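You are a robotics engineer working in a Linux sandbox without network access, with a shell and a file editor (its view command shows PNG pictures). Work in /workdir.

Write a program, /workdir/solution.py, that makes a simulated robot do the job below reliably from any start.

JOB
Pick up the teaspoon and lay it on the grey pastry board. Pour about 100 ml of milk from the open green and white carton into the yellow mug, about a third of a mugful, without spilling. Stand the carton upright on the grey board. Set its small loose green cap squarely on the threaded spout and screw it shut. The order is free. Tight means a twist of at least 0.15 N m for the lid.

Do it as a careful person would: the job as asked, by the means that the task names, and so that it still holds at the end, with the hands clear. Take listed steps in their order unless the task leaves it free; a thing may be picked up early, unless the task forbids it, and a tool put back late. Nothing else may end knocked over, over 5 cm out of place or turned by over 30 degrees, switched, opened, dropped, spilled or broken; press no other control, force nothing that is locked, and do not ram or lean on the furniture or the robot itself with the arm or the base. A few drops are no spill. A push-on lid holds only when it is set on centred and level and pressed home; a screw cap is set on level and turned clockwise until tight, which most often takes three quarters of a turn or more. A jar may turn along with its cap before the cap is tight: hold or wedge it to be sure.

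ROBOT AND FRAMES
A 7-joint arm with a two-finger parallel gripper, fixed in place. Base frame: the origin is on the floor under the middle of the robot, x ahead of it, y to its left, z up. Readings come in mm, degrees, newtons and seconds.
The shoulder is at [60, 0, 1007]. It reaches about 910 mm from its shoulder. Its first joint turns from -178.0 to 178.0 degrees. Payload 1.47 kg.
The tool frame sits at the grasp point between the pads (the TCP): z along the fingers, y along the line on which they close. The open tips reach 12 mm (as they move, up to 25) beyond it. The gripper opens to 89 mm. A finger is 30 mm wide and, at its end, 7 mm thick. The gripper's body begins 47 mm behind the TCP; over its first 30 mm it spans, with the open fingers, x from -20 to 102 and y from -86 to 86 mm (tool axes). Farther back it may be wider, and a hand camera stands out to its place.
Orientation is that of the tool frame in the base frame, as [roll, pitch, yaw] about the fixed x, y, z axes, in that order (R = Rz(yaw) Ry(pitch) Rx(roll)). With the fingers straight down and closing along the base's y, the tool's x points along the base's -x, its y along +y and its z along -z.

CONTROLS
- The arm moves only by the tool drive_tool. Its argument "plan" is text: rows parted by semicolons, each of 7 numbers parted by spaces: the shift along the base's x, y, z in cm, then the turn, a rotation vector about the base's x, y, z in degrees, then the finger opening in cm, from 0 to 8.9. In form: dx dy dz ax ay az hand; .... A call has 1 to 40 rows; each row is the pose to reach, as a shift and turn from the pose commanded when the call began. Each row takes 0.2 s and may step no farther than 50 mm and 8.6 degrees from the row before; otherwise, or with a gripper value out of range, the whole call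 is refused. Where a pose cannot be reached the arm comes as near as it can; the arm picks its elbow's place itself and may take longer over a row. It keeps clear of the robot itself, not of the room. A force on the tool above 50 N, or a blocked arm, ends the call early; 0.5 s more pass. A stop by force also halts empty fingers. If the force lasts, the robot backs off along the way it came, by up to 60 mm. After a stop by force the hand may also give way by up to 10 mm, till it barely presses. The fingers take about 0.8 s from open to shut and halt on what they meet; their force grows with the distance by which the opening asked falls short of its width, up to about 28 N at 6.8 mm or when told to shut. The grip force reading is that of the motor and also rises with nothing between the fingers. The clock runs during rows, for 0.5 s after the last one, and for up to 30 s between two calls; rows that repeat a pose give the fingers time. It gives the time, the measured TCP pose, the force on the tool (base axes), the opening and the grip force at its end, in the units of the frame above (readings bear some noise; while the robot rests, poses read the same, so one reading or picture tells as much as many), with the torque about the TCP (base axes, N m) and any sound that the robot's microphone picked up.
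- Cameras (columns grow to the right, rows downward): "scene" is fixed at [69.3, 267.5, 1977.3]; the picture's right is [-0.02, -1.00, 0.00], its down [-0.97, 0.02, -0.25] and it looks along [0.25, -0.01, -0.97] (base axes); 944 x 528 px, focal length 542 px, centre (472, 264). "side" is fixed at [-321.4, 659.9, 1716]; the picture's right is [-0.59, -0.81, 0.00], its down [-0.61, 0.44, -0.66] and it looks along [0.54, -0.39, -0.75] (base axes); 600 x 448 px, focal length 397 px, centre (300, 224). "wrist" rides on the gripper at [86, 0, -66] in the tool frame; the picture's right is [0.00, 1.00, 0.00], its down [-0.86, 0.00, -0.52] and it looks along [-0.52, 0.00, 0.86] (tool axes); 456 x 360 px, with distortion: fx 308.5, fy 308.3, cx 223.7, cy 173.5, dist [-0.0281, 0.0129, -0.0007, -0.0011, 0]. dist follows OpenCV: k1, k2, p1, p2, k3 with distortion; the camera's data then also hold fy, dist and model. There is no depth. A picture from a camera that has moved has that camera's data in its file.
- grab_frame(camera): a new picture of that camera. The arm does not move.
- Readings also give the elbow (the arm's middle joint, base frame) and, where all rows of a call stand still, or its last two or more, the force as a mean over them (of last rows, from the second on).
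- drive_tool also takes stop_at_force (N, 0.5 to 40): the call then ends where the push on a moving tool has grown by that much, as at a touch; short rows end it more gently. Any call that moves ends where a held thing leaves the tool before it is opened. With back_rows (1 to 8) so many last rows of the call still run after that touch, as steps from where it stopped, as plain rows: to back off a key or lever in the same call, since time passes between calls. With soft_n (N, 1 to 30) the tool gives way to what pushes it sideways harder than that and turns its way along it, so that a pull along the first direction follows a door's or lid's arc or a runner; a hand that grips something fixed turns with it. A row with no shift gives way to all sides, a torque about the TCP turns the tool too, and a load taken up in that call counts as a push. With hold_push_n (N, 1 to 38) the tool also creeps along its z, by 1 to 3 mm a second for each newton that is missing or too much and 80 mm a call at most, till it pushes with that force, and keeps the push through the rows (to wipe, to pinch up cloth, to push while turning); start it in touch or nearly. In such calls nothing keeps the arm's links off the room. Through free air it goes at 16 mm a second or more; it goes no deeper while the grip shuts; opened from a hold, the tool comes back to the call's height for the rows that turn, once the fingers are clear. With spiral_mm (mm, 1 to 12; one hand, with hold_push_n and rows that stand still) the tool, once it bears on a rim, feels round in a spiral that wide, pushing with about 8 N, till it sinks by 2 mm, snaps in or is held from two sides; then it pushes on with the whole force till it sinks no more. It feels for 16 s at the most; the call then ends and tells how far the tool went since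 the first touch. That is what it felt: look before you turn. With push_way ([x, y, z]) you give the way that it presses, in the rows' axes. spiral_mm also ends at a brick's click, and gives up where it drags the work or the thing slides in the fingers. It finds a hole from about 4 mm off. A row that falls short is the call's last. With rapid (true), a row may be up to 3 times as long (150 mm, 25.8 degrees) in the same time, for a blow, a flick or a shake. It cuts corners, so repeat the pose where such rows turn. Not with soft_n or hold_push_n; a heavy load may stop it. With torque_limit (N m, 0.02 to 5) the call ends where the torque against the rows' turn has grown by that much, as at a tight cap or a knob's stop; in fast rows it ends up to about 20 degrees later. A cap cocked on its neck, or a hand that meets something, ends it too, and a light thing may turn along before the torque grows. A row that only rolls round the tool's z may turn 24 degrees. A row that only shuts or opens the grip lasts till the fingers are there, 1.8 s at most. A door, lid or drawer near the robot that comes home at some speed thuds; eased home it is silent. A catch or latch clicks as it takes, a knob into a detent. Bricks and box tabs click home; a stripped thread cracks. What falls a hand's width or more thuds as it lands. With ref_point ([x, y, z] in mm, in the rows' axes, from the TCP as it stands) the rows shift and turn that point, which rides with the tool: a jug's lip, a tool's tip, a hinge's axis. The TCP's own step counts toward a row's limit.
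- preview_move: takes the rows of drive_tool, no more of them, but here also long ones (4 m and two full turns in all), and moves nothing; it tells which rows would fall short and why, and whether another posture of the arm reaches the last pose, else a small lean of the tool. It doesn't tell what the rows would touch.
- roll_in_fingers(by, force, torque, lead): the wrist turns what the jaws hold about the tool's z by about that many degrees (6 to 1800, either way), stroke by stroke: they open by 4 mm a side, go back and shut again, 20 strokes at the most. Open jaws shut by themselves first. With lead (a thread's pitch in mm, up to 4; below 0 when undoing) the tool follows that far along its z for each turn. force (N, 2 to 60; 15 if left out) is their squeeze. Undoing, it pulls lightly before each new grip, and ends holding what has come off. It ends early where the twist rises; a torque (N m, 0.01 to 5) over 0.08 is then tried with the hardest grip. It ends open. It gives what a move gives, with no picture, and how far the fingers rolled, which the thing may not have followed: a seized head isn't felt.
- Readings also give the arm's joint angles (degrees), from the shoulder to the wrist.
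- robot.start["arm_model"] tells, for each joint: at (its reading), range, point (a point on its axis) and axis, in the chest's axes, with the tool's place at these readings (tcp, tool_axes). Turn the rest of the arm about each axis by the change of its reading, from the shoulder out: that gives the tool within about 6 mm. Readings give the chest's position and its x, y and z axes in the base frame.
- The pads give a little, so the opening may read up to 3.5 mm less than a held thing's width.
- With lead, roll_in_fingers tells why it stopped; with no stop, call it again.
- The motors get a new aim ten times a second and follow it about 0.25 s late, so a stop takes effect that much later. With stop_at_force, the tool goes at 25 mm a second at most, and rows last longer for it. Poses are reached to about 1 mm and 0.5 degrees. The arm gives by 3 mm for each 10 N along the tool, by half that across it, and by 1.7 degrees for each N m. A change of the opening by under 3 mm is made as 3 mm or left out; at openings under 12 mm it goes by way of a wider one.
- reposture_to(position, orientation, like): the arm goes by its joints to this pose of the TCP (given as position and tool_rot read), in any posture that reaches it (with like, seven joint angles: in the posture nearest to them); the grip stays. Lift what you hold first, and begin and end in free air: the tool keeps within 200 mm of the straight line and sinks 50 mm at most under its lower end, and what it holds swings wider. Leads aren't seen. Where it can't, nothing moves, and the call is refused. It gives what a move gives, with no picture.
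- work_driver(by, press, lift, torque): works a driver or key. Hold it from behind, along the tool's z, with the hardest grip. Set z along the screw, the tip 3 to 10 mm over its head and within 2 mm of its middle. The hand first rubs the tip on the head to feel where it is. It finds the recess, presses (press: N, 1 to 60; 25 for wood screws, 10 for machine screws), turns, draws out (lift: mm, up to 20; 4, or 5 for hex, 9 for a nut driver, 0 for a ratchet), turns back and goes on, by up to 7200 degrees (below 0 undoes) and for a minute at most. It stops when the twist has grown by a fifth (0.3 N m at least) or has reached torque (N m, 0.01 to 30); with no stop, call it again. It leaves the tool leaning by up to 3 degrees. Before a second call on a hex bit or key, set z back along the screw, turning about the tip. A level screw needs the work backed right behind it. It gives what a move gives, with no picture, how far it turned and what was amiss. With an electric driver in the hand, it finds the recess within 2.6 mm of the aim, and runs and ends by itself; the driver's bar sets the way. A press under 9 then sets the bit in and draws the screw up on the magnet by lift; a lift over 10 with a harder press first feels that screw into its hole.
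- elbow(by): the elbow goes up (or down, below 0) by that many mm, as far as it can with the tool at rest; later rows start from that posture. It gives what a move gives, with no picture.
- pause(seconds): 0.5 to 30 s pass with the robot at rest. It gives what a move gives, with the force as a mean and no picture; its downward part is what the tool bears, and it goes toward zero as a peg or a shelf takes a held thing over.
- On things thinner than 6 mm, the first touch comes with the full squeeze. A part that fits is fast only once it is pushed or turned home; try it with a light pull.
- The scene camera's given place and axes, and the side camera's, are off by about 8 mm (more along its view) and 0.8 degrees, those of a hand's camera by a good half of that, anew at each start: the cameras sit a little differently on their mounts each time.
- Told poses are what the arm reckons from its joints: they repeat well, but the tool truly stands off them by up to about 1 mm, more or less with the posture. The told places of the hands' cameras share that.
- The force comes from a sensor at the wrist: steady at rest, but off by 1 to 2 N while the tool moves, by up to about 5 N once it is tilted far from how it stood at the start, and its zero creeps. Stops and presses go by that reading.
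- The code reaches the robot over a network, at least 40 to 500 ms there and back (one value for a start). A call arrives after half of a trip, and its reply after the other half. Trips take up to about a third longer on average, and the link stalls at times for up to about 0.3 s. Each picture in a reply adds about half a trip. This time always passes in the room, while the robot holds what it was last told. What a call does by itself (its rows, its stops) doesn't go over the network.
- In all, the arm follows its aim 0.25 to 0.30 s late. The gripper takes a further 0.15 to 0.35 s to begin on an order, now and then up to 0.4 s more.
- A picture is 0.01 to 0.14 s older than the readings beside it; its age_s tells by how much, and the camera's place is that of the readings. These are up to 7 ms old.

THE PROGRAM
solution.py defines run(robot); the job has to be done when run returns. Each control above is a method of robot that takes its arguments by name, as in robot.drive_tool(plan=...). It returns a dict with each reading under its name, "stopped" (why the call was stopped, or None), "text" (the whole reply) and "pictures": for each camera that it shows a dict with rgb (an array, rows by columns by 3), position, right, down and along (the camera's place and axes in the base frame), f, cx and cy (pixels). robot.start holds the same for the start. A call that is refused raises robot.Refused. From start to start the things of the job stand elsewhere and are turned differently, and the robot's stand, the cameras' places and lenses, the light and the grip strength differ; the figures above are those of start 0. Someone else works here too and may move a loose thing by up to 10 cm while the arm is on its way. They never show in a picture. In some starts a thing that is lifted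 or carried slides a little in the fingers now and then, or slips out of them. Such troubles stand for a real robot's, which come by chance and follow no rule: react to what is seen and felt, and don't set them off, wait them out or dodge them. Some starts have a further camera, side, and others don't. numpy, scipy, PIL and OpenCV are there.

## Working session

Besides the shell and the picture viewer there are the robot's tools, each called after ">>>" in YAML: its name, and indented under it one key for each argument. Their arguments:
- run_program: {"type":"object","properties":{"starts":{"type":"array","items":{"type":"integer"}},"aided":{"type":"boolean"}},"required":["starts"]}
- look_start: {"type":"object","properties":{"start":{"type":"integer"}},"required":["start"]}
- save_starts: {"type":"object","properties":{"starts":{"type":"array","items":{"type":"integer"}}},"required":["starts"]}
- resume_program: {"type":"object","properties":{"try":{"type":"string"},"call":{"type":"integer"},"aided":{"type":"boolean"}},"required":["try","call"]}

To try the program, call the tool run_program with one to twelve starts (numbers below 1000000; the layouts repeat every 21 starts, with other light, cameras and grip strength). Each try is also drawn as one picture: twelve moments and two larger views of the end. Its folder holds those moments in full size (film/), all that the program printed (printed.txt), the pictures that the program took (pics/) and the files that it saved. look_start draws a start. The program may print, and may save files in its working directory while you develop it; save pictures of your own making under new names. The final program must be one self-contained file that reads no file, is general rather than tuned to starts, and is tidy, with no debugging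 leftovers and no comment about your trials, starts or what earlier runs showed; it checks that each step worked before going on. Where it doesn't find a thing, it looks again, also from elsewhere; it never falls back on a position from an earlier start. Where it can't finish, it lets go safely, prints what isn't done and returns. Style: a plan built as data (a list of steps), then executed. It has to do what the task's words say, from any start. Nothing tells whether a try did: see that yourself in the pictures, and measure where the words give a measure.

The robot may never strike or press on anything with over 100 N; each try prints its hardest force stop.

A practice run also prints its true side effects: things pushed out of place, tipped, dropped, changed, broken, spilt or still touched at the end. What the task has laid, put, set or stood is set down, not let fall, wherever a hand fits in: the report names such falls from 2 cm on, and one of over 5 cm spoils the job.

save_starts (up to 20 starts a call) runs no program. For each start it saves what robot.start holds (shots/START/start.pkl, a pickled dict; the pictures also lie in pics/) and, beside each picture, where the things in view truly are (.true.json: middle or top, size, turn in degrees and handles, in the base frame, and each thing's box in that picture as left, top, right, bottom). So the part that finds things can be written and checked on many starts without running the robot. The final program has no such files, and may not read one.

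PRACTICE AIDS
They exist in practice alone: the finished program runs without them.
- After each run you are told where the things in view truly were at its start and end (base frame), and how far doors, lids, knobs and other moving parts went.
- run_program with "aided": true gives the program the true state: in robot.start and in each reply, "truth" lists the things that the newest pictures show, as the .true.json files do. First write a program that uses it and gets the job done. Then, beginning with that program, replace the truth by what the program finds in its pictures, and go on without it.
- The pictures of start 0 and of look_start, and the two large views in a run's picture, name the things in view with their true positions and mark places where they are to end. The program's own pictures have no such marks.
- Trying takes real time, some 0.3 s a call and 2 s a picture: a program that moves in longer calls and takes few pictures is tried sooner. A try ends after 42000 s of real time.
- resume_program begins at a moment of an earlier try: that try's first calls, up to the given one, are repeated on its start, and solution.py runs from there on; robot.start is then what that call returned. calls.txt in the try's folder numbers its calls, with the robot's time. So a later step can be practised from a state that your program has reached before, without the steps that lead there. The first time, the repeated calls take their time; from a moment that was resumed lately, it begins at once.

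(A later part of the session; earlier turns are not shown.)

```bash
cd /workdir; sed -n 1,420p src/e_job.py
```

```text
# ---------------------------------------------------------------- the job

# Views of the worktop: the point looked at (along, across), the distance, the hand's turn and its lean.
SURVEY = [((400, 20), 480, 90, 31), ((420, 190), 500, 90, 45), ((400, 0), 450, 0, 15), ((400, 30), 450, 170, 5)]
SEARCH = SURVEY + [((330, -40), 520, 90, 31), ((480, 40), 520, 60, 35), ((170, 0), 500, 90, 31),
                   ((-100, 0), 500, 90, 31)]

# Where the cap is aimed at each touch, from the spout's axis as it was last seen, along the tool's x and y.
CAP_AIMS = [(-1.5, 0)] + 3 * [(0, 0), (0, 0), (-0.5, 0), (0.5, 0), (0, 0.5), (0, -0.5)]


class Job:
    """What is known of the scene, and the steps that change it. A step that fails may be run again."""

    def __init__(self, robot):
        self.robot = robot
        self.arm = Arm(robot)
        self.correction = np.zeros(6)
        self.worktop_pictures = []
        self.board = self.along = None
        self.carton = self.printed = self.mug = self.spoon = self.cap = None
        self.spoon_set_down = False
        self.carton_weights = []
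        self.milk, self.has_poured = 0.0, False
        self.doubted_mug = None
        self.cap_turned = None
        self.put_back = None

    # ---- places and looking

    def place(self, along, across, z):
        return at_height(self.board + along * heading(self.along) + across * heading(self.along + 90), z)

    def on_site(self, points):
        return (points - self.board) @ heading(self.along + np.array([0, 90])).T

    def on_board(self, point, margin=0.0):
        return (np.abs(self.on_site(point)) < np.array([BOARD_LENGTH, BOARD_WIDTH]) / 2 - margin).all()

    def floor_at(self, point):
        return BOARD_TOP if self.on_board(point) else WORKTOP

    def gaps(self, points, boxes):
        """How far each point is beside or above the nearest of these rounded boxes."""
        sites = self.on_site(points)
        return np.min([np.maximum(np.linalg.norm(np.maximum(np.abs(sites - middle) - half, 0), axis=-1) - rounding,
                                  points[..., 2] - top) for middle, half, rounding, top in boxes], 0)

    def on_open_worktop(self, points):
        sites = self.on_site(points)
        inside = ((sites > WORKTOP_CORNERS[0]) & (sites < WORKTOP_CORNERS[1])).all(-1)
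        return inside & (self.gaps(points, FIXTURES) > 20)

    def clearance(self, position, axes):
        """How far the hand, in this pose, keeps from all that is known to stand on the worktop."""
        boxes = list(FIXTURES)
        if self.mug is not None:
            boxes += [(self.on_site(self.mug), 0, MUG_RADIUS, MUG_RIM),
                      (self.on_site(self.mug) + (55, 0), (15, 0), 8, MUG_RIM)]
        if self.carton:
            boxes += [(self.on_site(self.carton[0]), 0, 1.42 * CARTON_HALF, BOARD_TOP + CARTON_HEIGHT)]
        return np.min(self.gaps(position + HAND_BALLS[:, :3] @ axes.T, boxes) - HAND_BALLS[:, 3])

    def freest_axes(self, position, azimuths):
        """The hand straight down, in the first of these directions that leaves it room enough."""
        axes = max(map(hand_axes, azimuths), key=lambda axes: min(self.clearance(position, axes), 25))
        if self.clearance(position, axes) < 0:
            raise Failed("there is no room for the hand")
        return axes

    def view(self):
        return View(self.arm.picture(), self.correction)

    def camera_pose(self, target, distance, azimuth, lean):
        axes = hand_axes(azimuth, lean)
        return self.arm.pulled_in(target - axes @ (distance * CAMERA_SIGHT + CAMERA_PLACE), axes), axes

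    def travel(self, position, axes, step=45.0):
        """Go to a pose; a long or narrow way leads over everything that stands on the worktop."""
        arm = self.arm
        if (level_distance(position, arm.position) > 90
                or min(self.clearance(*pose) for pose in arm.line(position, axes, 20, 10)) < 10):
            arm.rise(CLEAR_HEIGHT)
            if arm.twisted:
                arm.follow(arm.line(arm.over(arm.position, arm.axes, SWING_HEIGHT), arm.axes, 35, 8))
                arm.unfold(arm.over(position, axes, SWING_HEIGHT), axes)
            if position[2] < CLEAR_HEIGHT:
                arm.move(arm.over(position, axes, CLEAR_HEIGHT), axes, step)
        arm.move(position, axes, step)

    def look(self, target, distance, azimuth=None, lean=CAMERA_LEAN, keep=False):
        """Aim the empty hand's camera at the target, from as near as there is room.
        Kept pictures serve to calibrate it."""
        azimuth = self.arm.outward(target) if azimuth is None else azimuth
        poses = [self.camera_pose(target, distance + more, azimuth, lean) for more in range(0, 400, 30)]
        self.arm.opening = OPEN
        self.travel(*next((pose for pose in poses if self.clearance(*pose) > 25), poses[-1]))
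        picture = self.arm.picture()
        if keep:
            self.worktop_pictures.append(picture)
        return View(picture, self.correction)

    def search(self, name, finder):
        """Look from one place after another until the finder, given a view and its aim, has a result."""
        for spot, distance, hand_turn, lean in SEARCH:
            target = self.place(*spot, WORKTOP)
            found = finder(self.look(target, distance, self.along + hand_turn, lean), target)
            if found is not None:
                return found
        raise Failed(f"the {name} is nowhere in sight")

    def calibrate(self):
        correction = calibrate_hand_camera(self.worktop_pictures[-8:], self.place(370, 50, WORKTOP))
        if correction is None:
            raise Failed("the hand camera's pictures of the worktop do not agree")
        self.correction = correction

    def let_go(self):
        """Set down whatever is held and lift the hand clear."""
        if self.put_back:
            self.put_back()
            self.put_back = None
        self.arm.rise(CLEAR_HEIGHT)

    def set_down(self, expected, step, force):
        """Lower the held thing until it stands. A touch felt too high up has to come a second time."""
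        touched = np.inf
        for _ in range(4):
            if not self.arm.lower_to_touch(expected - 16, step, force):
                return
            height = self.arm.position[2]
            if height < expected + 6 or height > touched - 4:
                return
            touched = height

    # ---- the board and the first survey

    def overviews(self):
        yield from (View(self.robot.start["pictures"][name]) for name in self.fixed_cameras())
        for azimuth in (0, 40, 80, -40, -80):
            target = at_height(self.arm.shoulder + 450 * heading(azimuth), WORKTOP)
            self.arm.unfold(*self.camera_pose(target, 560, azimuth, CAMERA_LEAN))
            yield self.view()

    def fixed_cameras(self):
        return [name for name in ("scene", "side") if name in self.robot.start["pictures"]]

    def fixed_views(self):
        return {name: View(self.arm.picture(name)) for name in self.fixed_cameras()}

    def locate_board(self):
        self.arm.rise(WORKTOP + 435)
        for view in self.overviews():
            score, middle, along = find_board(view, self.arm.shoulder + 250 * heading(0), 600, range(0, 180, 5))
            if score < 0.6:
                continue
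            along = nearest_angle(along, self.arm.outward(middle) - 90, 180)
            self.arm.unfold(*self.camera_pose(middle + 40 * heading(along), 520, along + 90, CAMERA_LEAN))
            picture = self.arm.picture()
            score, middle, along = find_board(View(picture), middle, 100, along + np.arange(-10, 11))
            if score > 1.1:
                self.board, self.along, self.worktop_pictures = middle, along, [picture]
                return
        raise Failed("the board is nowhere in sight")

    def survey(self):
        del self.worktop_pictures[1:]
        for spot, distance, hand_turn, lean in SURVEY:
            self.look(self.place(*spot, WORKTOP), distance, self.along + hand_turn, lean, keep=True)
        self.calibrate()
        views = [View(picture, self.correction) for picture in self.worktop_pictures]
        _, self.board, self.along = find_board(views[0], self.board, 30, self.along + np.arange(-4, 5))
        middle = self.place(400, 50, WORKTOP)
        for view in views[1:]:
            self.carton = self.carton or find_carton(view, middle, 280, WORKTOP)
            self.mug = find_mug(view, middle, 280) if self.mug is None else self.mug
            self.cap = find_cap(view, middle, 280, WORKTOP) if self.cap is None else self.cap
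        if self.carton:
            self.printed = printed_side(views, *self.carton)

    # ---- the carton, from above

    def hover_over_carton(self):
        """Hold the open hand over the carton, squared to it, and see that it is there."""
        self.arm.opening = OPEN
        for _ in range(5):
            self.carton = self.carton or self.search(
                "carton", lambda view, target: find_carton(view, target, 300, WORKTOP))
            foot, side = self.carton
            azimuth = nearest_angle(side, self.arm.outward(foot), 90)
            hover = at_height(foot, CLEAR_HEIGHT)
            lean = next((angle for angle in (30, 40, 50)
                         if self.arm.within_reach(hover + 10 * UP, hand_axes(azimuth, angle))), 60)
            self.travel(hover, hand_axes(azimuth, lean))
            self.carton = find_carton(self.view(), foot, 130, self.floor_at(foot))
            if self.carton and level_distance(self.carton[0], foot) < 10:
                return self.carton[0], nearest_angle(self.carton[1], azimuth, 90), lean
        raise Failed("the carton cannot be made out from above")

    def carton_is_placed(self):
        foot, side = self.carton
        return (level_distance(foot, self.place(*CARTON_PLACE, 0)) < 35
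                and abs(nearest_angle(side - self.along - SIDE_GRIP_TURN, 0, 90)) < 15)

    def stand_carton(self):
        """Take the carton by its top and stand it on the board, a printed face toward the later side grip."""
        arm = self.arm
        foot, azimuth, lean = self.hover_over_carton()
        if self.carton_is_placed():
            return
        axes = hand_axes(azimuth, lean)
        arm.move(at_height(foot, CLEAR_HEIGHT), axes)
        self.put_back = lambda: self.release_carton_top(None)
        arm.move(foot + TOP_GRIP_HEIGHT * UP, step=12, stop_at_force=6)
        empty = arm.weigh()
        self.put_back = lambda: self.release_carton_top(self.floor_at(arm.position))
        arm.grip(CARTON_OPENING)
        arm.move(arm.position + 60 * UP, step=15)
        weight = arm.weigh() - empty
        if weight < 1.5:
            self.put_back = lambda: self.release_carton_top(None)
            raise Failed("the carton did not come up")
        self.carton_weights.append(weight)

        carrying = WORKTOP + 355
        goal = self.place(*CARTON_PLACE, carrying)
        faces_print = self.printed is None or abs(nearest_angle(self.printed - azimuth, 0, 180)) < 45
        goal_azimuth = self.along + SIDE_GRIP_TURN + (0 if faces_print else 90)
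        self.carton, self.printed = None, self.along + SIDE_GRIP_TURN
        arm.move(at_height(foot, CLEAR_HEIGHT), step=25)
        arm.move(arm.over(foot, axes, carrying), step=25)
        along, across = self.on_site(arm.position)
        if across > 10:
            arm.move(self.place(along, 0, carrying), step=30)
        arm.move(goal, hand_axes(goal_azimuth, lean), step=30, spin=6)
        self.let_go()
        self.carton = at_height(goal, BOARD_TOP), goal_azimuth
        self.hover_over_carton()
        if not self.carton_is_placed():
            raise Failed("the carton does not stand where it should")

    def release_carton_top(self, floor):
        if floor is not None:
            standing = floor + TOP_GRIP_HEIGHT
            self.arm.move(at_height(self.arm.position, min(self.arm.position[2], standing + 40)), step=25)
            self.set_down(standing, 4, 3)
        self.arm.grip(OPEN)

    # ---- the spoon

    def look_into_mug(self):
        """Measure the mug from straight above, and return that view."""
        for _ in range(4):
            if self.mug is None:
                self.mug = self.search("mug", lambda view, target: find_mug(view, target, 300))
            expected = self.mug
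            view = self.look(expected, 190, keep=True)
            self.mug = find_mug(view, expected, 130)
            if self.mug is not None and level_distance(self.mug, expected) < 15:
                return view
            self.worktop_pictures.pop()
        raise Failed("the mug cannot be made out from above")

    def sight_spoon(self, near, half):
        """The spoon that lies flat near this point, seen from straight above."""
        z = self.floor_at(near) + 5
        return find_spoon(self.look(at_height(near, z), 230), near, half, z, self.on_open_worktop)

    def spoon_is_laid(self):
        middle, direction = self.spoon
        return middle[2] < MUG_RIM and all(
            self.on_board(middle + end * heading(direction)) for end in (-SPOON_HALF, SPOON_HALF))

    def stray_spoon(self, view, target):
        found = find_spoon(view, target, 220, WORKTOP + 5, self.on_open_worktop)
        return found and self.sight_spoon(found[0], 25)

    def lay_spoon(self):
        arm = self.arm
        self.spoon = find_spoon(self.look_into_mug(), self.mug, 50, MUG_RIM + 7)
        on_mug = self.spoon is not None
        if not on_mug:
            self.spoon = self.sight_spoon(self.place(*SPOON_PLACE, 0), 80) or self.search("spoon", self.stray_spoon)
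            if self.spoon_set_down and self.spoon_is_laid():
                return
        self.spoon_set_down = False
        middle, direction = self.spoon
        azimuth = nearest_angle(direction, self.along + 150, 180)
        arm.opening = SPOON_OPENING
        if on_mug:
            shift = np.clip((self.mug - middle) @ heading(direction), -20, 20)
            grasp = at_height(middle + shift * heading(direction), MUG_RIM + TIP_REACH - 2.5)
            self.travel(grasp + 70 * UP, hand_axes(azimuth))
            seen = spot_mug(self.view(), self.mug, 40)
            if seen is None or level_distance(seen, self.mug) > 6:
                raise Failed("the mug is no longer where it was")
        else:
            grasp = at_height(middle, self.floor_at(middle) + TIP_REACH + 1)
            self.travel(grasp + 70 * UP, self.freest_axes(grasp, (azimuth, azimuth + 180)))
        arm.move(grasp + 25 * UP)
        arm.move(grasp, step=6, stop_at_force=3)
        self.put_back = lambda: self.release_small(grasp[2], SPOON_OPENING)
        arm.grip(SHUT)
        self.lift_small("spoon", 3, 14, SPOON_OPENING)

        laid = self.place(*SPOON_PLACE, BOARD_TOP + TIP_REACH)
        self.put_back = lambda: self.release_small(laid[2], SPOON_OPENING, laid)
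        self.travel(laid + 30 * UP, hand_axes(self.along + 180), step=35)
        self.spoon_set_down = arm.width > 2
        self.let_go()
        self.check_spoon(laid, 60)

    def check_spoon(self, near, half):
        found = self.sight_spoon(near, half)
        self.spoon = found or self.spoon
        if not (found and self.spoon_set_down and self.spoon_is_laid()):
            raise Failed("the spoon has not been laid on the board")

    def lift_small(self, name, least, most, opening):
        """Lift the spoon or the cap a little, if the fingers' opening shows that they hold it."""
        for lift in (0, 45):
            if lift:
                self.arm.follow(self.arm.line(self.arm.position + lift * UP, self.arm.axes, 12, 8))
            if not least < self.arm.width < most:
                if self.arm.width < least:
                    self.put_back = lambda: self.arm.grip(opening)
                raise Failed(f"the {name} is not in the fingers")

    def release_small(self, height, opening, place=None):
        if self.arm.width > 2:
            if place is not None:
                self.travel(at_height(place, height + 25), self.arm.axes, step=35)
            self.set_down(height, 2.5, 2.5)
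        self.arm.grip(opening)

    # ---- the milk

    def pour_milk(self):
        views = self.fixed_views()
        if not self.has_poured and find_spoon(self.look_into_mug(), self.mug, 30, MUG_RIM + 7):
            self.lay_spoon()
        if self.measure_milk() >= MILK_LEAST:
            return
        self.stand_carton()
        Pour(self, views).run(MILK_WANTED - self.milk)
        self.let_go()
        if self.measure_milk() < MILK_LEAST:
            raise Failed("there is too little milk in the mug")

    def measure_milk(self):
        """Find the mug exactly and read its level, which corrects what the flow has told."""
        self.look_into_mug()
        if not self.has_poured:
            self.calibrate()
        view = View(self.worktop_pictures[-1], self.correction)
        self.mug = find_mug(view, self.mug, 15)
        if self.mug is None:
            raise Failed("the mug cannot be made out from above")
        if self.has_poured:
            level = milk_volume(view, self.mug)
            DEBUG.append(('milk', self.milk, level or -1))
            if level is not None and abs(level - self.milk) < 50:
                self.milk = level
            print(f"milk in the mug: about {self.milk:.0f} ml")
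        return self.milk

    # ---- the cap

    def centre_from_both_sides(self, point, z, roll, finder):
        """The mean of two sightings half a turn apart, which is free of the camera's errors.
        The hand ends over the point with its last joint at the given angle."""
        sightings = []
        for wanted in (roll - 180 * np.sign(roll), roll):
            self.arm.move(at_height(point, z), turn(UP, self.arm.roll - wanted) @ self.upright_axes())
            found = finder(self.view())
            if found is None or level_distance(found, point) > 12:
                return None
            sightings.append(found)
        return np.mean(sightings, 0) if level_distance(*sightings) < 6 else None

    def upright_axes(self):
        return hand_axes(azimuth_of(self.arm.axes[:, 1]) + 90)

    def pick_up_cap(self):
        arm = self.arm
        if self.cap is None:
            self.cap = self.search("cap", lambda view, target: find_cap(view, target, 260, WORKTOP))
        expected, self.cap = self.cap, None
        floor = self.floor_at(expected)
        cap = find_cap(self.look(at_height(expected, floor), 260), expected, 130, floor)
        if cap is None or not self.on_open_worktop(cap):
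            raise Failed("the cap is no longer where it was")
        grasp = at_height(cap, floor + TIP_REACH + 1.5)
        axes = self.freest_axes(grasp, [arm.outward(cap) + sign * angle
                                        for angle in range(30, 151, 10) for sign in (1, -1)])
        height = next((z for z in range(int(floor) + 125, int(CLEAR_HEIGHT), 30)
                       if all(self.clearance(at_height(cap, z), hand_axes(azimuth)) > 20
                              for azimuth in range(0, 360, 30))), CLEAR_HEIGHT)
        arm.opening = CAP_OPENING
        self.travel(at_height(cap, height), axes)
        self.cap = self.centre_from_both_sides(cap, height, arm.roll, lambda view: find_cap(view, cap, 60, floor))
        if self.cap is None:
            raise Failed("the cap is no longer where it was")
        grasp = at_height(self.cap, grasp[2])
        arm.move(grasp + 45 * UP)
        seen = find_cap(self.view(), grasp, 40, floor)
        if seen is None or level_distance(seen, grasp) > 4:
            raise Failed("the cap is no longer where it was")
        arm.move(grasp + 15 * UP)
        arm.move(grasp, step=4, stop_at_force=3)
        self.put_back = lambda: self.release_small(grasp[2], CAP_OPENING, grasp)
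        arm.grip(SHUT)
        self.lift_small("cap", 23, 30, CAP_OPENING)

    def set_cap_on(self):
        arm = self.arm
        if self.cap_turned is not None:
            return
        self.hover_over_carton()
```

```bash
cd /workdir; sed -n 420,770p src/e_job.py
```

```text
        self.hover_over_carton()
        if not self.on_board(self.carton[0], 50):
            self.stand_carton()
        self.pick_up_cap()
        foot = self.spout_foot()
        self.seat_cap(foot)
        self.cap_turned, self.carton = 0.0, (at_height(arm.position, foot[2]), self.carton[1])
        self.put_back = lambda: arm.grip(CAP_OPENING)
        self.cap_turned += arm.twist(150, 8, press=8, torque=0.1)[0]
        self.let_go()

    def seat_cap(self, foot):
        """Touch the spout lightly and correct by what the camera sees, until the cap sinks over it."""
        arm = self.arm
        axes = self.upright_axes()
        on_flange = foot[2] + FLANGE_HEIGHT + TIP_REACH
        centred, on_rim = at_height(foot, on_flange + 27), -np.inf
        for aim in CAP_AIMS:
            arm.move(centred + axes[:, :2] @ aim, axes, step=12)
            if not (23 < arm.width < 30 and arm.lower_to_touch(on_flange - 3, 2, 3)):
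                raise Failed("the cap did not meet the spout")
            offset, sunk = cap_offset(self.view(), foot)
            touched = arm.position
            if sunk and touched[2] < on_rim - 0.7 * CAP_SINK:
                return
            on_rim = touched[2]
            arm.move(touched + 7 * UP, step=10)
            if touched[2] < on_flange + 5 and not sunk:
                raise Failed("the cap has slid up in the fingers")
            centred = at_height(centred if offset is None else touched - offset, touched[2] + 7)
        raise Failed("the cap does not go over the spout")

    def spout_foot(self):
        """With the cap in hand, find the carton's axis and wind the hand back for screwing."""
        def finder(view):
            found = find_carton(view, self.arm.position, 130, BOARD_TOP)
            self.carton = found or self.carton
            return found and found[0]

        for _ in range(3):
            foot = self.carton[0]
            self.travel(at_height(foot, CLEAR_HEIGHT + 5), hand_axes(self.arm.outward(foot) - 20), step=35)
            foot = self.centre_from_both_sides(foot, CLEAR_HEIGHT + 5, -155, finder)
            if foot is not None:
                return foot
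        raise Failed("the spout cannot be made out")

    def tighten_cap(self):
        """Grip the cap anew, clear of the carton, and turn it while pressing the carton onto the board.
        A cap that binds early is turned back until it sits square."""
        reseated = False
        for _ in range(6):
            self.grip_cap_on_spout()
            press = CAP_PRESS + (7 if self.cap_turned > 450 else 0)
            turned, tight = self.arm.twist(200, 5, press, CAP_TORQUE)
            self.cap_turned += turned
            if tight and self.cap_turned < 190 and not reseated:
                self.arm.twist(-self.cap_turned - 30, 8, press / 2, 2 * CAP_TORQUE)
                self.cap_turned, reseated, tight = 0.0, True, False
            self.let_go()
            if tight:
                return
        raise Failed("the cap does not come tight")

    def sight_capped_carton(self):
        foot = self.carton[0]
        view = self.look(foot + CARTON_HEIGHT * UP, 170)
        if find_carton(view, foot, 130, foot[2]):
            self.cap_turned = self.cap = None
            raise Failed("the cap is not on the spout")
        found = find_capped_carton(view, foot, 130, foot[2])
        if found is None:
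            raise Failed("the capped carton cannot be made out")
        if level_distance(found, foot) > 3:
            self.carton = found, self.carton[1]

    def grip_cap_on_spout(self):
        arm = self.arm
        self.sight_capped_carton()
        foot = self.carton[0]
        grasp = foot + (CARTON_HEIGHT + TIP_REACH - 4.5) * UP
        arm.opening = CAP_OPENING
        arm.move(grasp + 35 * UP, hand_axes(arm.outward(foot) + 100))
        self.put_back = lambda: arm.grip(CAP_OPENING)
        arm.move(grasp, step=8, stop_at_force=4)
        arm.grip(SHUT)
        if not 23 < arm.width < 30:
            raise Failed("the cap is not in the fingers")

    def screw_cap(self):
        self.set_cap_on()
        self.tighten_cap()

    def check_all(self):
        try:
            self.check_spoon(self.spoon[0], 110)
        except Failed:
            self.lay_spoon()
        self.sight_capped_carton()
        if not self.on_board(self.carton[0], 35):
            raise Failed("the carton does not stand on the board")
        self.arm.rise(CLEAR_HEIGHT + 90)


class Stream:
    """The milk that has run out, reckoned for many guesses of the tilt at which it began to. The force
    sensor shifts with every move, so the guesses are judged by the loss of weight within each hold."""

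    def __init__(self, onset, clock, tilt):
        self.onsets = onset + np.linspace(-10, 10, 501)
        self.doubt = 3 * np.log1p((self.onsets - onset) ** 2 / 0.4)
        self.poured = np.zeros_like(self.onsets)
        self.clock, self.tilt = clock, tilt
        self.holds = []

    def heads(self):
        return np.maximum(self.tilt - self.onsets - self.poured / ML_PER_DEGREE, 0)

    def run_until(self, clock, tilt):
        steps = 20
        fade = 2 * FLOW_GAIN / ML_PER_DEGREE * max(clock - self.clock, 0) / steps
        for self.tilt in np.linspace(self.tilt, tilt, steps):
            self.poured += ML_PER_DEGREE * self.heads() * (1 - (1 + fade * self.heads() ** 2) ** -0.5)
        self.clock = clock

    def tipped(self, clock, tilt, rows):
        """Take in a move of so many rows whose call has ended at this time."""
        self.run_until(clock - 0.2 - 0.17 * rows, self.tilt)
        self.run_until(clock - 0.2 - 0.03 * rows, tilt)
        self.holds.append([])

    def weighed(self, clock, load):
        """Take in a weighing. Returns the likeliest amount poured, its flow, and the tilt past the level."""
        self.run_until(clock - 0.25, self.tilt)
        self.holds[-1].append(load * ML_PER_NEWTON + self.poured)
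        misfit = self.doubt + sum(3 * np.log1p((hold - np.mean(hold, 0)) ** 2 / 8).sum(0) for hold in self.holds)
        odds = np.exp((misfit.min() - misfit) / 2)
        poured, head = (np.average(values, weights=odds) for values in (self.poured, self.heads()))
        return poured, FLOW_GAIN * head ** 3, head


class Pour:
    """One pour: the side grip, the tipping over the mug, and the way back."""

    def __init__(self, job, views):
        """The fixed cameras' views are from before the mug was last measured."""
        self.job, self.arm = job, job.arm
        self.earlier_views = [views]
        self.foot, side = job.carton
        self.azimuth = nearest_angle(side, job.along + SIDE_GRIP_TURN, 90)
        self.slide = np.zeros(4)
        self.print = None
        self.tilt = 0.0

    def held(self, grip_point, axes):
        """The tool's pose that puts the carton's axis through the point, however it has slid in the fingers."""
        turned = axes @ turn([0, 1, 0], -self.slide[3])
        return grip_point - SIDE_GRIP_SHORT * axes[:, 2] - turned @ self.slide[:3], turned

    def standing(self, lift=0.0, back=0.0):
        point = self.foot + (SIDE_GRIP_HEIGHT + lift) * UP - back * heading(self.azimuth)
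        return self.held(point, hand_axes(self.azimuth, 90))

    def tipped(self, tilt, lift=0.0):
        """The lip a little short of the mug's middle, as low as the carton's underside allows."""
        across = heading(self.job.along + 90)
        tip = turn(heading(self.job.along), -tilt)
        lip = tip @ ((CARTON_HEIGHT - SIDE_GRIP_HEIGHT) * UP + SPOUT_RADIUS * across)
        underside = (np.linspace(0, CARTON_ROOF + 1, 50)[:, None] * UP - SIDE_GRIP_HEIGHT * UP
                     + CARTON_HALF * across) @ tip.T - lip
        short = 14.0
        floor = np.where(underside @ across - short > -MUG_RADIUS - 11, MUG_RIM + 7, WORKTOP + 25)
        lip_place = at_height(self.job.mug - short * across, np.max(floor - underside[:, 2]) + lift)
        return self.held(lip_place - lip, tip @ hand_axes(self.job.along, 90))

    def staged(self):
        return at_height(self.tipped(70)[0], WORKTOP + 185), self.held(self.foot, hand_axes(self.job.along, 90))[1]

    def track(self):
        slide = self.print.slide(self.job.view(), self.arm.position, self.arm.axes)
        if slide is None or np.abs(slide).max() > 16:
            raise Failed("the carton has slid too far in the fingers")
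        moved, self.slide = np.abs(slide - self.slide).max() > 1.5, slide
        return moved

    def tip_to(self, tilt, rows, wait=0):
        path = [self.tipped(self.tilt)] * wait + [self.tipped(self.tilt + share * (tilt - self.tilt))
                                                  for share in eased(rows)]
        self.tilt = tilt
        stop = self.arm.follow(path)
        if stop:
            raise Failed(f"the tipping was stopped ({stop})")

    def run(self, amount):
        job, arm = self.job, self.arm
        position, axes = self.standing(back=105)
        arm.move(at_height(position, CLEAR_HEIGHT), hand_axes(self.azimuth, 50))
        arm.move(position + 90 * UP, axes)
        arm.move(position)
        self.earlier_views.append(job.fixed_views())
        self.lift_carton()
        onset = self.onset(np.mean(job.carton_weights))

        arm.move(*self.staged(), step=25, spin=4)
        views = job.fixed_views()
        for earlier in self.earlier_views:
            shifts = (mug_shift(earlier[name], views[name], job.mug) for name in views)
            self.trust_mug(next((shift for shift in shifts if shift is not None), 0) <= 6)
        self.track()
        self.tilt = min(onset - 14, 72)
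        arm.move(*self.tipped(self.tilt, lift=15), step=10, spin=5)
        self.track()
        arm.move(*self.tipped(self.tilt), step=6, spin=2)
        self.tip_to(onset - 2, 9)
        self.keep_aim()
        earlier = [self.earlier_views[-1]["scene"], views["scene"]]
        self.trust_mug(new_yellow(earlier, View(arm.picture("scene")), job.mug) < 800)
        job.carton_weights, job.has_poured = [], True
        self.flow(amount, onset)

    def lift_carton(self):
        job, arm = self.job, self.arm
        job.put_back = self.withdraw
        arm.move(self.standing(back=45)[0], step=25)
        arm.move(self.standing()[0], step=10, stop_at_force=5)
        empty = arm.weigh()
        arm.grip(CARTON_OPENING)
        self.print = Print(job.view(), arm.position, arm.axes)
        job.put_back = self.stand_again
        arm.move(self.standing(lift=45)[0], step=12)
        weight = arm.weigh() - empty
        if weight < 1.2:
            raise Failed("the carton did not come up")
        self.track()
        job.carton_weights.append(weight)

    def trust_mug(self, seems_in_place):
        """Break off if the mug seems moved, unless a close look has shown that same doubt to be groundless."""
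        job = self.job
        if not seems_in_place and (job.doubted_mug is None or level_distance(job.doubted_mug, job.mug) > 4):
            job.doubted_mug = job.mug
            raise Failed("the mug seems to have been moved")

    def keep_aim(self):
        for _ in range(4):
            if not self.track():
                return
            self.tip_to(self.tilt, 3)

    @staticmethod
    def onset(weight):
        """The tilt at which the milk reaches the lip, from the carton's shape."""
        milk = (weight - EMPTY_CARTON_WEIGHT) * ML_PER_NEWTON
        return np.interp(milk, [150, 340, 480, 640, 770, 835, 900], [95.8, 89.8, 85.2, 80, 75, 70, 60])

    def flow(self, amount, onset):
        """Tip so far that the amount will run out, hold still while it does, and tip back."""
        job, arm = self.job, self.arm
        stream = Stream(onset, arm.reading["clock"], self.true_tilt())
        before, rows = job.milk, 6
        tilt = onset + amount / ML_PER_DEGREE + 2.6
        while tilt < 125:
            self.tip_to(tilt, rows)
            stream.tipped(arm.reading["clock"], self.true_tilt(), rows)
            for count in range(1, 30):
                load = arm.weigh(0.5)
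                poured, rate, head = stream.weighed(arm.reading["clock"], load)
                job.milk = before + poured
                wait = max((amount - poured) / max(rate, 2.0) - 1.0, 0)
                DEBUG.append(('flow', self.true_tilt(), arm.reading["clock"], load * 99, rate, poured))
                if wait < 1.4 and count > 1:
                    job.milk += rate * (wait + 1.0)
                    self.tip_to(tilt - 13, 4, wait=round(wait / 0.2))
                    return
                if count > 3 and wait > 3 and (rate < 2.2 or (count % 4 == 0 and self.track())):
                    break
            tilt, rows = tilt + max((amount - poured) / ML_PER_DEGREE + 2.6 - head, 0), 4
        raise Failed("the carton has run dry")

    def true_tilt(self):
        return np.degrees(np.arccos((self.arm.axes @ turn([0, 1, 0], self.slide[3]))[2, 0]))

    def right_carton(self):
        """From wherever the carton is, bring it upright over its place."""
        if self.tilt:
            if self.tilt > 78:
                self.tip_to(min(self.tilt - 5, 78), 4)
            self.arm.hold_still(3)
            self.arm.move(*self.staged(), step=10, spin=5)
            self.tilt = 0.0
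        if level_distance(self.arm.position, self.foot) > 40:
            self.arm.move(self.standing(lift=73)[0], self.standing()[1], step=25, spin=4)
            self.arm.move(*self.standing(lift=45), step=15)

    def stand_again(self):
        self.right_carton()
        slide = self.print.slide(self.job.view(), self.arm.position, self.arm.axes)
        if slide is not None:
            self.slide = slide
            self.arm.move(*self.standing(lift=25), step=12, spin=3)
        self.job.set_down(self.standing()[0][2], 4, 2.5)
        self.job.put_back = self.withdraw
        self.withdraw()

    def withdraw(self):
        arm = self.arm
        arm.grip(OPEN)
        backed = at_height(self.foot - 112 * heading(self.azimuth), arm.position[2])
        arm.move(arm.position - 60 * heading(self.azimuth), step=20)
        arm.move(at_height(backed, self.foot[2] + 195), hand_axes(self.azimuth, 90))
        arm.move(at_height(backed, CLEAR_HEIGHT), hand_axes(self.azimuth, 50))
        arm.move(at_height(self.foot, CLEAR_HEIGHT), hand_axes(self.azimuth + 45, CAMERA_LEAN))


# The steps in their order: what each does, the method that does it, and how often it may be tried.
PLAN = [
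    ("find the board", Job.locate_board, 2),
    ("survey the worktop", Job.survey, 2),
    ("stand the carton on the board", Job.stand_carton, 5),
    ("lay the spoon on the board", Job.lay_spoon, 8),
    ("pour the milk", Job.pour_milk, 6),
    ("screw the cap on", Job.screw_cap, 6),
    ("check the result", Job.check_all, 2),
]


def carry_out(job, name, step, tries):
    """Run a step until it has worked, each time beginning and ending with an empty hand."""
    for _ in range(tries):
        try:
            job.let_go()
            step(job)
            job.let_go()
            return True
        except (Failed, job.robot.Refused) as trouble:
            print(f"{name}: {trouble}")
    return False


def run(robot):
    warnings.filterwarnings("ignore", message="Gimbal lock")
    job = Job(robot)
    for index, (name, step, tries) in enumerate(PLAN):
        if not carry_out(job, name, step, tries):
            carry_out(job, "let go", Job.let_go, 3)
            print("not done: " + "; ".join(entry[0] for entry in PLAN[index:]))
            return
    print("all done")
```

```bash
cd /workdir; cat src/c_find.py; cat src/w_dev.py; cat patch.py; cat lg.py; cat show.py
```

```text
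# ---------------------------------------------------------------- finding the things

def find_board(view, centre, half, azimuths):
    """Score, middle and long direction of the smooth grey board within its border of dark worktop."""
    step = 5.0
    colour, shade = view.colour(), view.shade()
    tint = np.ptp(cv2.GaussianBlur(colour, (0, 0), 2), axis=2) / (colour.max(2) + 15)
    grain = cv2.GaussianBlur(np.abs(shade - cv2.GaussianBlur(shade, (0, 0), 3)), (0, 0), 2.5)
    broad = cv2.GaussianBlur(shade, (0, 0), 2.5)
    neutral = 1 - ramp(tint, 0.2, 0.35)
    smooth = neutral * (1 - ramp(grain, 0.03, 0.06)) * ramp(broad, 4.0, 4.3) * (1 - ramp(broad, 5.3, 5.45))
    speckled = neutral * ramp(grain, 0.04, 0.07) * (1 - ramp(broad, 4.6, 4.9))
    points = grid(at_height(centre, BOARD_TOP), half + 320, step)
    inner, seen = view.sample(smooth, points)
    outer, _ = view.sample(speckled, points)
    offsets = grid(np.zeros(3), 320, step)
    near = np.linalg.norm(points[..., :2] - centre[:2], axis=2) <= half
    best = (-1.0, None, None)
    for azimuth in azimuths:
        beyond = np.maximum(np.abs(offsets @ heading(azimuth)) - BOARD_LENGTH / 2,
                            np.abs(offsets @ heading(azimuth + 90)) - BOARD_WIDTH / 2)
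        inside, share = masked_mean(inner - outer, seen, beyond < -5)
        border, _ = masked_mean(outer - inner, seen, (beyond > 0) & (beyond < 25))
        score, place = peak((inside + border) * np.minimum(share / 0.8, 1) * near, points)
        if score > best[0]:
            best = (score, place, azimuth)
    return best


def find_carton(view, centre, half, floor):
    """The foot's middle and a side's direction, from the green roof and the white flange on it."""
    green = view.green()
    score, middle = best_ring(view, green, at_height(centre, floor + FLANGE_HEIGHT), half, (19, 30), (0, 13))
    if score < 0.7:
        return None
    middle, share = fit_outline(view, 1 - green, middle,
                                [(FLANGE_RADIUS, 0), (SPOUT_RADIUS, CARTON_HEIGHT - FLANGE_HEIGHT)])
    if share < 0.5:
        return None
    azimuths = np.arange(0, 360, 0.5)
    along = np.linspace(-27, 27, 28)[None, :, None] * heading(azimuths + 90)[:, None]
    roof = at_height(middle, floor + CARTON_ROOF) + along
    contrast = sum(sign * view.sample(green, roof + (CARTON_HALF - sign * gap) * heading(azimuths)[:, None])[0]
                   for sign in (1, -1) for gap in (1.5, 3.0, 5.0))
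    sides = cv2.GaussianBlur(np.tile(contrast.mean(1), 2)[None], (0, 0), 3)[0, 90:810].reshape(4, -1).sum(0)
    DEBUG.append((score,share))
    return at_height(middle, floor), azimuths[90 + sides.argmax()]


def find_capped_carton(view, centre, half, floor):
    """The foot's middle, from the thin ring of the flange that shows round the cap."""
    green = view.green()
    score, middle = best_ring(view, green, at_height(centre, floor + FLANGE_HEIGHT), half, (19, 31), (38, 48))
    if score < 0.6:
        return None
    middle, share = fit_outline(view, 1 - green, middle, [(FLANGE_RADIUS, 0)])
    DEBUG.append((score,share))
    return at_height(middle, floor) if share > 0.3 else None


def printed_side(views, foot, azimuth):
    """Of the carton's two side directions, the one whose faces have no green ear folded onto them."""
    ears = [0.0, 0.0]
    for view in views:
        for quarter in range(4):
            normal = heading(azimuth + 90 * quarter)
            middle = foot + CARTON_HALF * normal + (CARTON_ROOF - 16) * UP
            slant = unit(view.place - middle) @ normal
            patch = middle + np.linspace(-6, 6, 5)[:, None, None] * UP \
                + np.linspace(-6, 6, 5)[None, :, None] * np.cross(UP, normal)
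            green, seen = view.sample(view.green(), patch)
            if slant > 0.15 and seen.all():
                ears[quarter % 2] += slant ** 2 * (green.mean() - 0.5)
    return azimuth + 90 * (ears[0] > ears[1])


def spot_mug(view, centre, half):
    """Roughly the middle of the mug's rim, seen from above."""
    score, middle = best_ring(view, view.yellow(), at_height(centre, MUG_RIM), half, (35, 39), (42, 48))
    DEBUG.append(score)
    return middle if score > 0.42 else None


def find_mug(view, centre, half):
    """The middle of the mug's rim, seen from above."""
    middle = spot_mug(view, centre, half)
    if middle is None:
        return None
    middle, share = fit_outline(view, view.yellow(), middle, [(MUG_RADIUS, 0), (MUG_RADIUS - 1, MUG_FLOOR - MUG_RIM)])
    DEBUG.append(("mug",share))
    return middle if share > 0.45 else None


def find_cap(view, centre, half, floor):
    """The middle of the loose cap's foot."""
    green = view.green()
    score, middle = best_ring(view, green, at_height(centre, floor + CAP_HEIGHT - 3), half, (0, 12), (17, 25))
    if score < 0.65:
        return None
    middle, share = fit_outline(view, green, middle, [(CAP_RADIUS, 2), (CAP_RADIUS, 3 - CAP_HEIGHT)])
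    DEBUG.append((score,share))
    return at_height(middle, floor) if share > 0.5 else None


def cap_offset(view, foot):
    """How far the held cap seems to be from the spout's axis, taking it to rest on the spout's rim,
    and whether that is how a cap looks that has sunk over the spout."""
    toward = azimuth_of(view.place - foot)
    for image in (view.colourless(), view.white()):
        flange, flange_share = fit_outline(view, image, foot + FLANGE_HEIGHT * UP, [(FLANGE_RADIUS, -0.7)],
                                           toward + np.arange(-70, 71, 2.0))
        axis = at_height(flange, foot[2] + CARTON_HEIGHT)
        cap, cap_share = fit_outline(view, -image, axis, [(CAP_RADIUS, 0)], toward + np.arange(-50, 51, 2.0))
        DEBUG.append(('capoff', flange_share, cap_share, (cap - axis) @ heading(toward), (cap - axis) @ heading(toward - 90)))
        if min(flange_share, cap_share) > 0.5:
            sunk = axis + (view.place - axis) * CAP_SINK / (view.place[2] - axis[2] + CAP_SINK)
            return cap - axis, level_distance(cap, sunk) < 1.5
    return None, False


def find_spoon(view, centre, half, z, allowed=lambda points: True):
    """Middle and bowl direction of the spoon: a long bar, not yellow, unlike what lies on both sides."""
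    step = 2
    colour, shade = cv2.cvtColor(view.colour() / 255, cv2.COLOR_RGB2Lab) * np.float32([0.5, 1, 1]), view.shade()
    grain = np.clip(300 * np.abs(shade - cv2.GaussianBlur(shade, (0, 0), 4)), 7, 20)
    layers = np.dstack([colour, cv2.medianBlur(grain.astype(np.uint8), 61).astype(np.float32)])
    best = (0.0, None, None)
    for azimuth in np.arange(0, 180, 2.0):
        points = grid(at_height(centre, z), half + SPOON_HALF + 20, step, azimuth)
        values, seen = view.sample(layers, points)
        values = cv2.blur(values, (7, 1))
        steel = seen * (1 - ramp(values[..., 2], 38, 50))
        handle, bowl = (cv2.blur(ridge(values[..., :3], gap // step, values[..., 3]) * steel, (5, width))
                        for gap, width in ((10, 3), (20, 7)))
        near = (np.linalg.norm(points[..., :2] - centre[:2], axis=2) <= half) & allowed(points)
        for sign in (1, -1):
            parts = [np.roll(handle, -sign * along // step, 1) for along in range(-60, 25, 14)]
            parts += [np.roll(bowl, -sign * along // step, 1) for along in (42, 56)]
            whole = np.exp(np.mean(np.log(np.array(parts) + 0.02), 0))
            score, place = peak((whole - 0.1 * np.roll(handle, sign * 82 // step, 1)) * near, points)
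            if score > best[0]:
                best = (score, place, azimuth + 90 - 90 * sign)
    DEBUG.append(('spoon', best[0]))
    return best[1:] if best[0] > 0.68 else None


def ridge(colours, gap, enough):
    """From 0 to 1, how far each colour differs from those so many rows above and below it."""
    sides = [np.linalg.norm(colours - np.roll(colours, shift, 0), axis=2) for shift in (gap, -gap)]
    return np.minimum(np.minimum(*sides) / enough, 1)


def milk_volume(view, mug):
    """Millilitres in the mug, from the height at which its wall begins, seen from straight above."""
    step, gap = 0.25, 12
    heights = np.arange(MUG_FLOOR - 15, MUG_RIM - 12, step)
    wall = at_height(mug, 0) + heights[:, None, None] * UP + MUG_BORE * heading(np.arange(0, 360, 2.0))
    blue = cv2.GaussianBlur(view.sample(np.log(view.colour()[..., 2] + 12), wall)[0], (0, 0), 2)
    rise = np.clip(blue[2 * gap:] - blue[:-2 * gap], -0.5, 1).mean(1)
    DEBUG.append(('level', rise.max(), heights[gap + rise.argmax()]))
    if rise.max() < 0.12:
        return None
    return max(np.pi * MUG_BORE ** 2 * (heights[gap + rise.argmax()] - MUG_FLOOR) / 1000, 0.0)


def mug_shift(before, after, mug):
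    """How far the mug moved between two pictures of a fixed camera; None where it is hidden."""
    step, reach = 2.0, 130
    middle = at_height(mug, MUG_RIM - 25)
    patch, seen = before.sample(before.yellow(), grid(middle, 60, step))
    if not seen.all() or patch.std() < 0.15:
        return None
    window, _ = after.sample(after.yellow(), grid(middle, 60 + reach, step))
    misfit, _, spot, _ = cv2.minMaxLoc(cv2.matchTemplate(window, patch, cv2.TM_SQDIFF) / np.sum(patch ** 2))
    DEBUG.append(('mugshift', misfit, np.linalg.norm(np.array(spot) * step - reach)))
    return np.linalg.norm(np.array(spot) * step - reach) if misfit < 0.4 else None


def new_yellow(earlier, latest, mug):
    """The area round the mug, in mm2, that is yellow in a fixed camera's latest picture and in no earlier one."""
    step = 2.0
    points = grid(at_height(mug, MUG_RIM - 25), 130, step)
    old = np.max([view.sample(view.yellow(), points)[0] for view in earlier], 0)
    new = latest.sample(latest.yellow(), points)[0]
    DEBUG.append(('newyellow', 4.0 * np.sum(new > 1.5 * cv2.dilate(old, np.ones((5, 5))) + 0.2)))
    return step ** 2 * np.sum(new > 1.5 * cv2.dilate(old, np.ones((5, 5))) + 0.2)


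class Print:
    """The print on the held carton's near face, by which the hand camera sees the carton slide."""

    def __init__(self, view, position, axes):
        x, y = np.meshgrid(np.arange(22, 80, 0.5), np.arange(-22, 22.1, 0.5))
        self.face = np.dstack([x, y, np.full_like(x, SIDE_GRIP_SHORT - CARTON_HALF)])
        self.last = np.zeros(4)
        self.pattern, self.seen = self.ink(view, view.shade(), position, axes, self.last)

    def ink(self, view, shade, position, axes, slide):
        points = self.face @ turn([0, 1, 0], slide[3]).T + slide[:3]
        values, seen = view.sample(shade, position + points @ axes.T)
        return cv2.GaussianBlur(values, (0, 0), 1.6) - cv2.GaussianBlur(values, (0, 0), 8), seen

    def slide(self, view, position, axes):
        """The carton's shift in the tool's axes and its turn about the closing line; None if it is not found."""
        shade = view.shade()

        def unlikeness(slide):
            pattern, seen = self.ink(view, shade, position, axes, slide)
            both = seen & self.seen
            a, b = pattern[both], self.pattern[both]
            return 1 - min(both.mean() / 0.5, 1) * (a @ b) / (np.linalg.norm(a) * np.linalg.norm(b) + 1e-6)

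        guesses = [self.last]
        for good_enough in (0.03, 0.25):
            fits = [minimize(unlikeness, guess, method="Nelder-Mead", options={
                "initial_simplex": guess + np.vstack([np.zeros(4), np.eye(4)]), "xatol": 0.1, "fatol": 1e-3})
                for guess in guesses]
            best = min(fits, key=lambda fit: fit.fun)
            DEBUG.append(best.fun)
            if best.fun < good_enough:
                self.last = best.x
                return best.x
            guesses = [best.x] + sorted((np.array([x, 0.0, z, angle]) for x in range(-12, 13, 3) for z in range(-12, 13, 3)
                                         for angle in range(-15, 16, 3)), key=unlikeness)[:5]
        return None


# ======================================================== DEV WRAPPER
import pickle, sys, time, traceback
np.set_printoptions(precision=1, suppress=True, linewidth=170)
def _truth(r):
    t = r.get('truth') or []
    if isinstance(t, dict): t = t.get('things', sum((v if isinstance(v, list) else v.get('things', []) for v in t.values()), []))
    return {x['name']: x for x in t}
def _stack():
    f = sys._getframe(2); out = []
    while f:
        if f.f_code.co_name in ('carry_out',): break
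        out.append(f.f_code.co_name); f = f.f_back
    return '<'.join(o for o in out if o not in ('picture', 'follow', '<lambda>', '<genexpr>', '<dictcomp>'))
class Spy:
    def __init__(s, r):
        s.r = r; s.start = r.start; s.Refused = r.Refused; s.T = _truth(r.start); s.n = 0; s.log = []; s.last = r.start; s.rel = None
        for c, p in r.start['pictures'].items(): s.keep(p, c, 'start', r.start)
    def keep(s, p, c, tag, r):
        p = dict(p); p.update(cam=c, tag=tag, n=s.n, truth=dict(s.T), tcp=s.last['position'], rot=s.last['tool_rot'], width=s.last['gripper_width'])
        pickle.dump(p, open('pics.pkl', 'ab'))
    def __getattr__(s, k):
        def f(**kw):
            st = _stack(); dbg = [d for d in DEBUG if not (isinstance(d, tuple) and isinstance(d[0], np.ndarray))]; del DEBUG[:]
            for d in dbg:
                if isinstance(d, tuple) and d[0] in (('flow', 'milk', 'newyellow') if not DRY else ()): print('  ', d[0], np.round(np.array(d[1:], float), 1))
                if isinstance(d, tuple) and d[0] == 'capoff' and 0: print('   capoff z%.1f %.2f %.2f | %.2f %.2f' % (s.last['position'][2], *d[1:]))
            try: r = getattr(s.r, k)(**kw)
            except s.Refused as e:
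                print('  REFUSED', s.n, k, st, e); raise
            s.n += 1; T = _truth(r)
            s.log.append(dict(n=s.n, k=k, stack=st, kw=kw, debug=dbg, r={a: b for a, b in r.items() if a != 'pictures'}))
            if 'position' in r: s.last = r
            held = s.last['gripper_force'] > 5
            if 'position' in r:
                R = Rotation.from_euler('xyz', r['tool_rot'], degrees=True).as_matrix()
                for n in ('teaspoon', 'milk carton', 'mug', 'lid', 'pastry board'):
                    if n in T and n in s.T and not held and 'grip<' not in st:
                        d = np.array(T[n]['centre']) - s.T[n]['centre']
                        if np.abs(d).max() > 3 and (n in s.seen_free): print('  !! moved', n, d, 'call', s.n, st)
                s.seen_free = {n for n in T} if not held else set()
                if r['stopped'] and not any(x in st for x in ('lower_to_touch', 'twist')): print('  stop', s.n, st, r['stopped'][:110])
                if r.get('heard'): print('  heard', s.n, st, r['heard'])
            s.T.update(T)
            if k == 'grab_frame': s.keep(r['pictures'][kw['camera']], kw['camera'], st, r)
            hook = globals().get('HOOK')
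            return hook(s, k, st, kw, r) if hook else r
        return f
    seen_free = set()
if DRY:
    Pour.onset = staticmethod(lambda w: 80.0)
    def _flow(self, amount, onset):
        self.job.milk += amount
        return amount
    Pour.flow = _flow
    milk_volume = lambda view, mug: 100.0
_carry = carry_out
def carry_out(job, name, step, tries):
    ok = _carry(job, name, step, tries)
    s = job.robot; T = s.T; msg = ''
    try:
        if T:
            if job.carton: msg += ' carton %s' % (job.carton[0] - T['milk carton']['centre'])[:2]
            if job.mug is not None: msg += ' mug %s' % (job.mug - T['mug']['centre'] + 19.5 * heading(T['mug']['yaw']))[:2]
            if job.spoon: msg += ' spoon %s' % (job.spoon[0] - T['teaspoon']['centre'])[:2]
    except Exception as e: msg += repr(e)
    if not ok or name in ('check the result',): print('[%d %.0fs] %s %s%s' % (s.n, s.last['clock'], name, 'ok' if ok else 'FAILED', msg), 'turned %.0f' % job.cap_turned if job.cap_turned else '')
    return ok
_run = run
def run(robot):
    spy = Spy(robot)
    try: _run(spy)
    finally: pickle.dump(spy.log, open('log.pkl', 'wb'))
A,B,C,D,E=['/workdir/src/'+n for n in ('a_head.py','b_view.py','c_find.py','d_arm.py','e_job.py')]
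def sub(f,a,b,cnt=1):
    s=open(f).read(); assert s.count(a)==cnt,(f,a,s.count(a)); open(f,'w').write(s.replace(a,b))
def between(f,a,b,new):
    s=open(f).read(); assert s.count(a)==1,(a,s.count(a)); i=s.index(a); j=s.index(b,i+1); open(f,'w').write(s[:i]+new+s[j:])
import sys
from dev import *
def fmt(d):
    if isinstance(d,tuple): return '('+' '.join(x if isinstance(x,str) else ('%.2f'%x if np.ndim(x)==0 and x is not None else str(x)) for x in d)+')'
    return '%.2f'%d
L=log(sys.argv[1]); flt=sys.argv[2]; 
T={}
for l in L:
    r=l['r']
    for t in r.get('truth') or []: T[t['name']]=t
    if (flt[0].isdigit() and int(flt)<=l['n']<=int(sys.argv[3])) or (not flt[0].isdigit() and any(a in l['stack'] for a in flt.split(','))):
        s=''
        if 'position' in r:
            s='%s F%s tz%.2f w%.1f J7 %.0f'%(np.array(r['position']),np.array(r['wrist_force']),r['ft_torque'][2],r['gripper_width'],r['joint angles'][6])
            if r['stopped']: s+=' STOP '+r['stopped'][11:45]
            if 'lid' in T and 'milk carton' in T and ('cap' in l['stack']):
                a,b=T['lid'],T['milk carton']; s+=' | cap-box %s t%d box %s y%d t%d rel %d'%(np.array(a['centre'])-b['centre'],a['tilt'],b['centre'][:2],b['yaw'],b['tilt'],(b['yaw']-a['yaw'])%360)
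        print(l['n'],'<'.join(l['stack'].split('<')[:3])[:44],s,' '.join(fmt(d) for d in l['debug'][-3:]))
import sys
from dev import *
d=sys.argv[1]; P=pics(d)
sel=[p for p in P if (len(sys.argv)<3 or any(a in p['tag'] for a in sys.argv[2].split(',')))]
a,b=(int(sys.argv[3]),int(sys.argv[4])) if len(sys.argv)>4 else (0,12)
sel=sel[a:b]
for p in sel: print(p['n'],p['cam'],p['tag'],p['tcp'])
mont([cv2.resize(bgr(p),(456,360)) if p['cam']!='wrist' else bgr(p) for p in sel],'v/show.png',4,1.0 if len(sel)<=8 else 0.85,[f"{p['n']} {p['tag']}" for p in sel])
```

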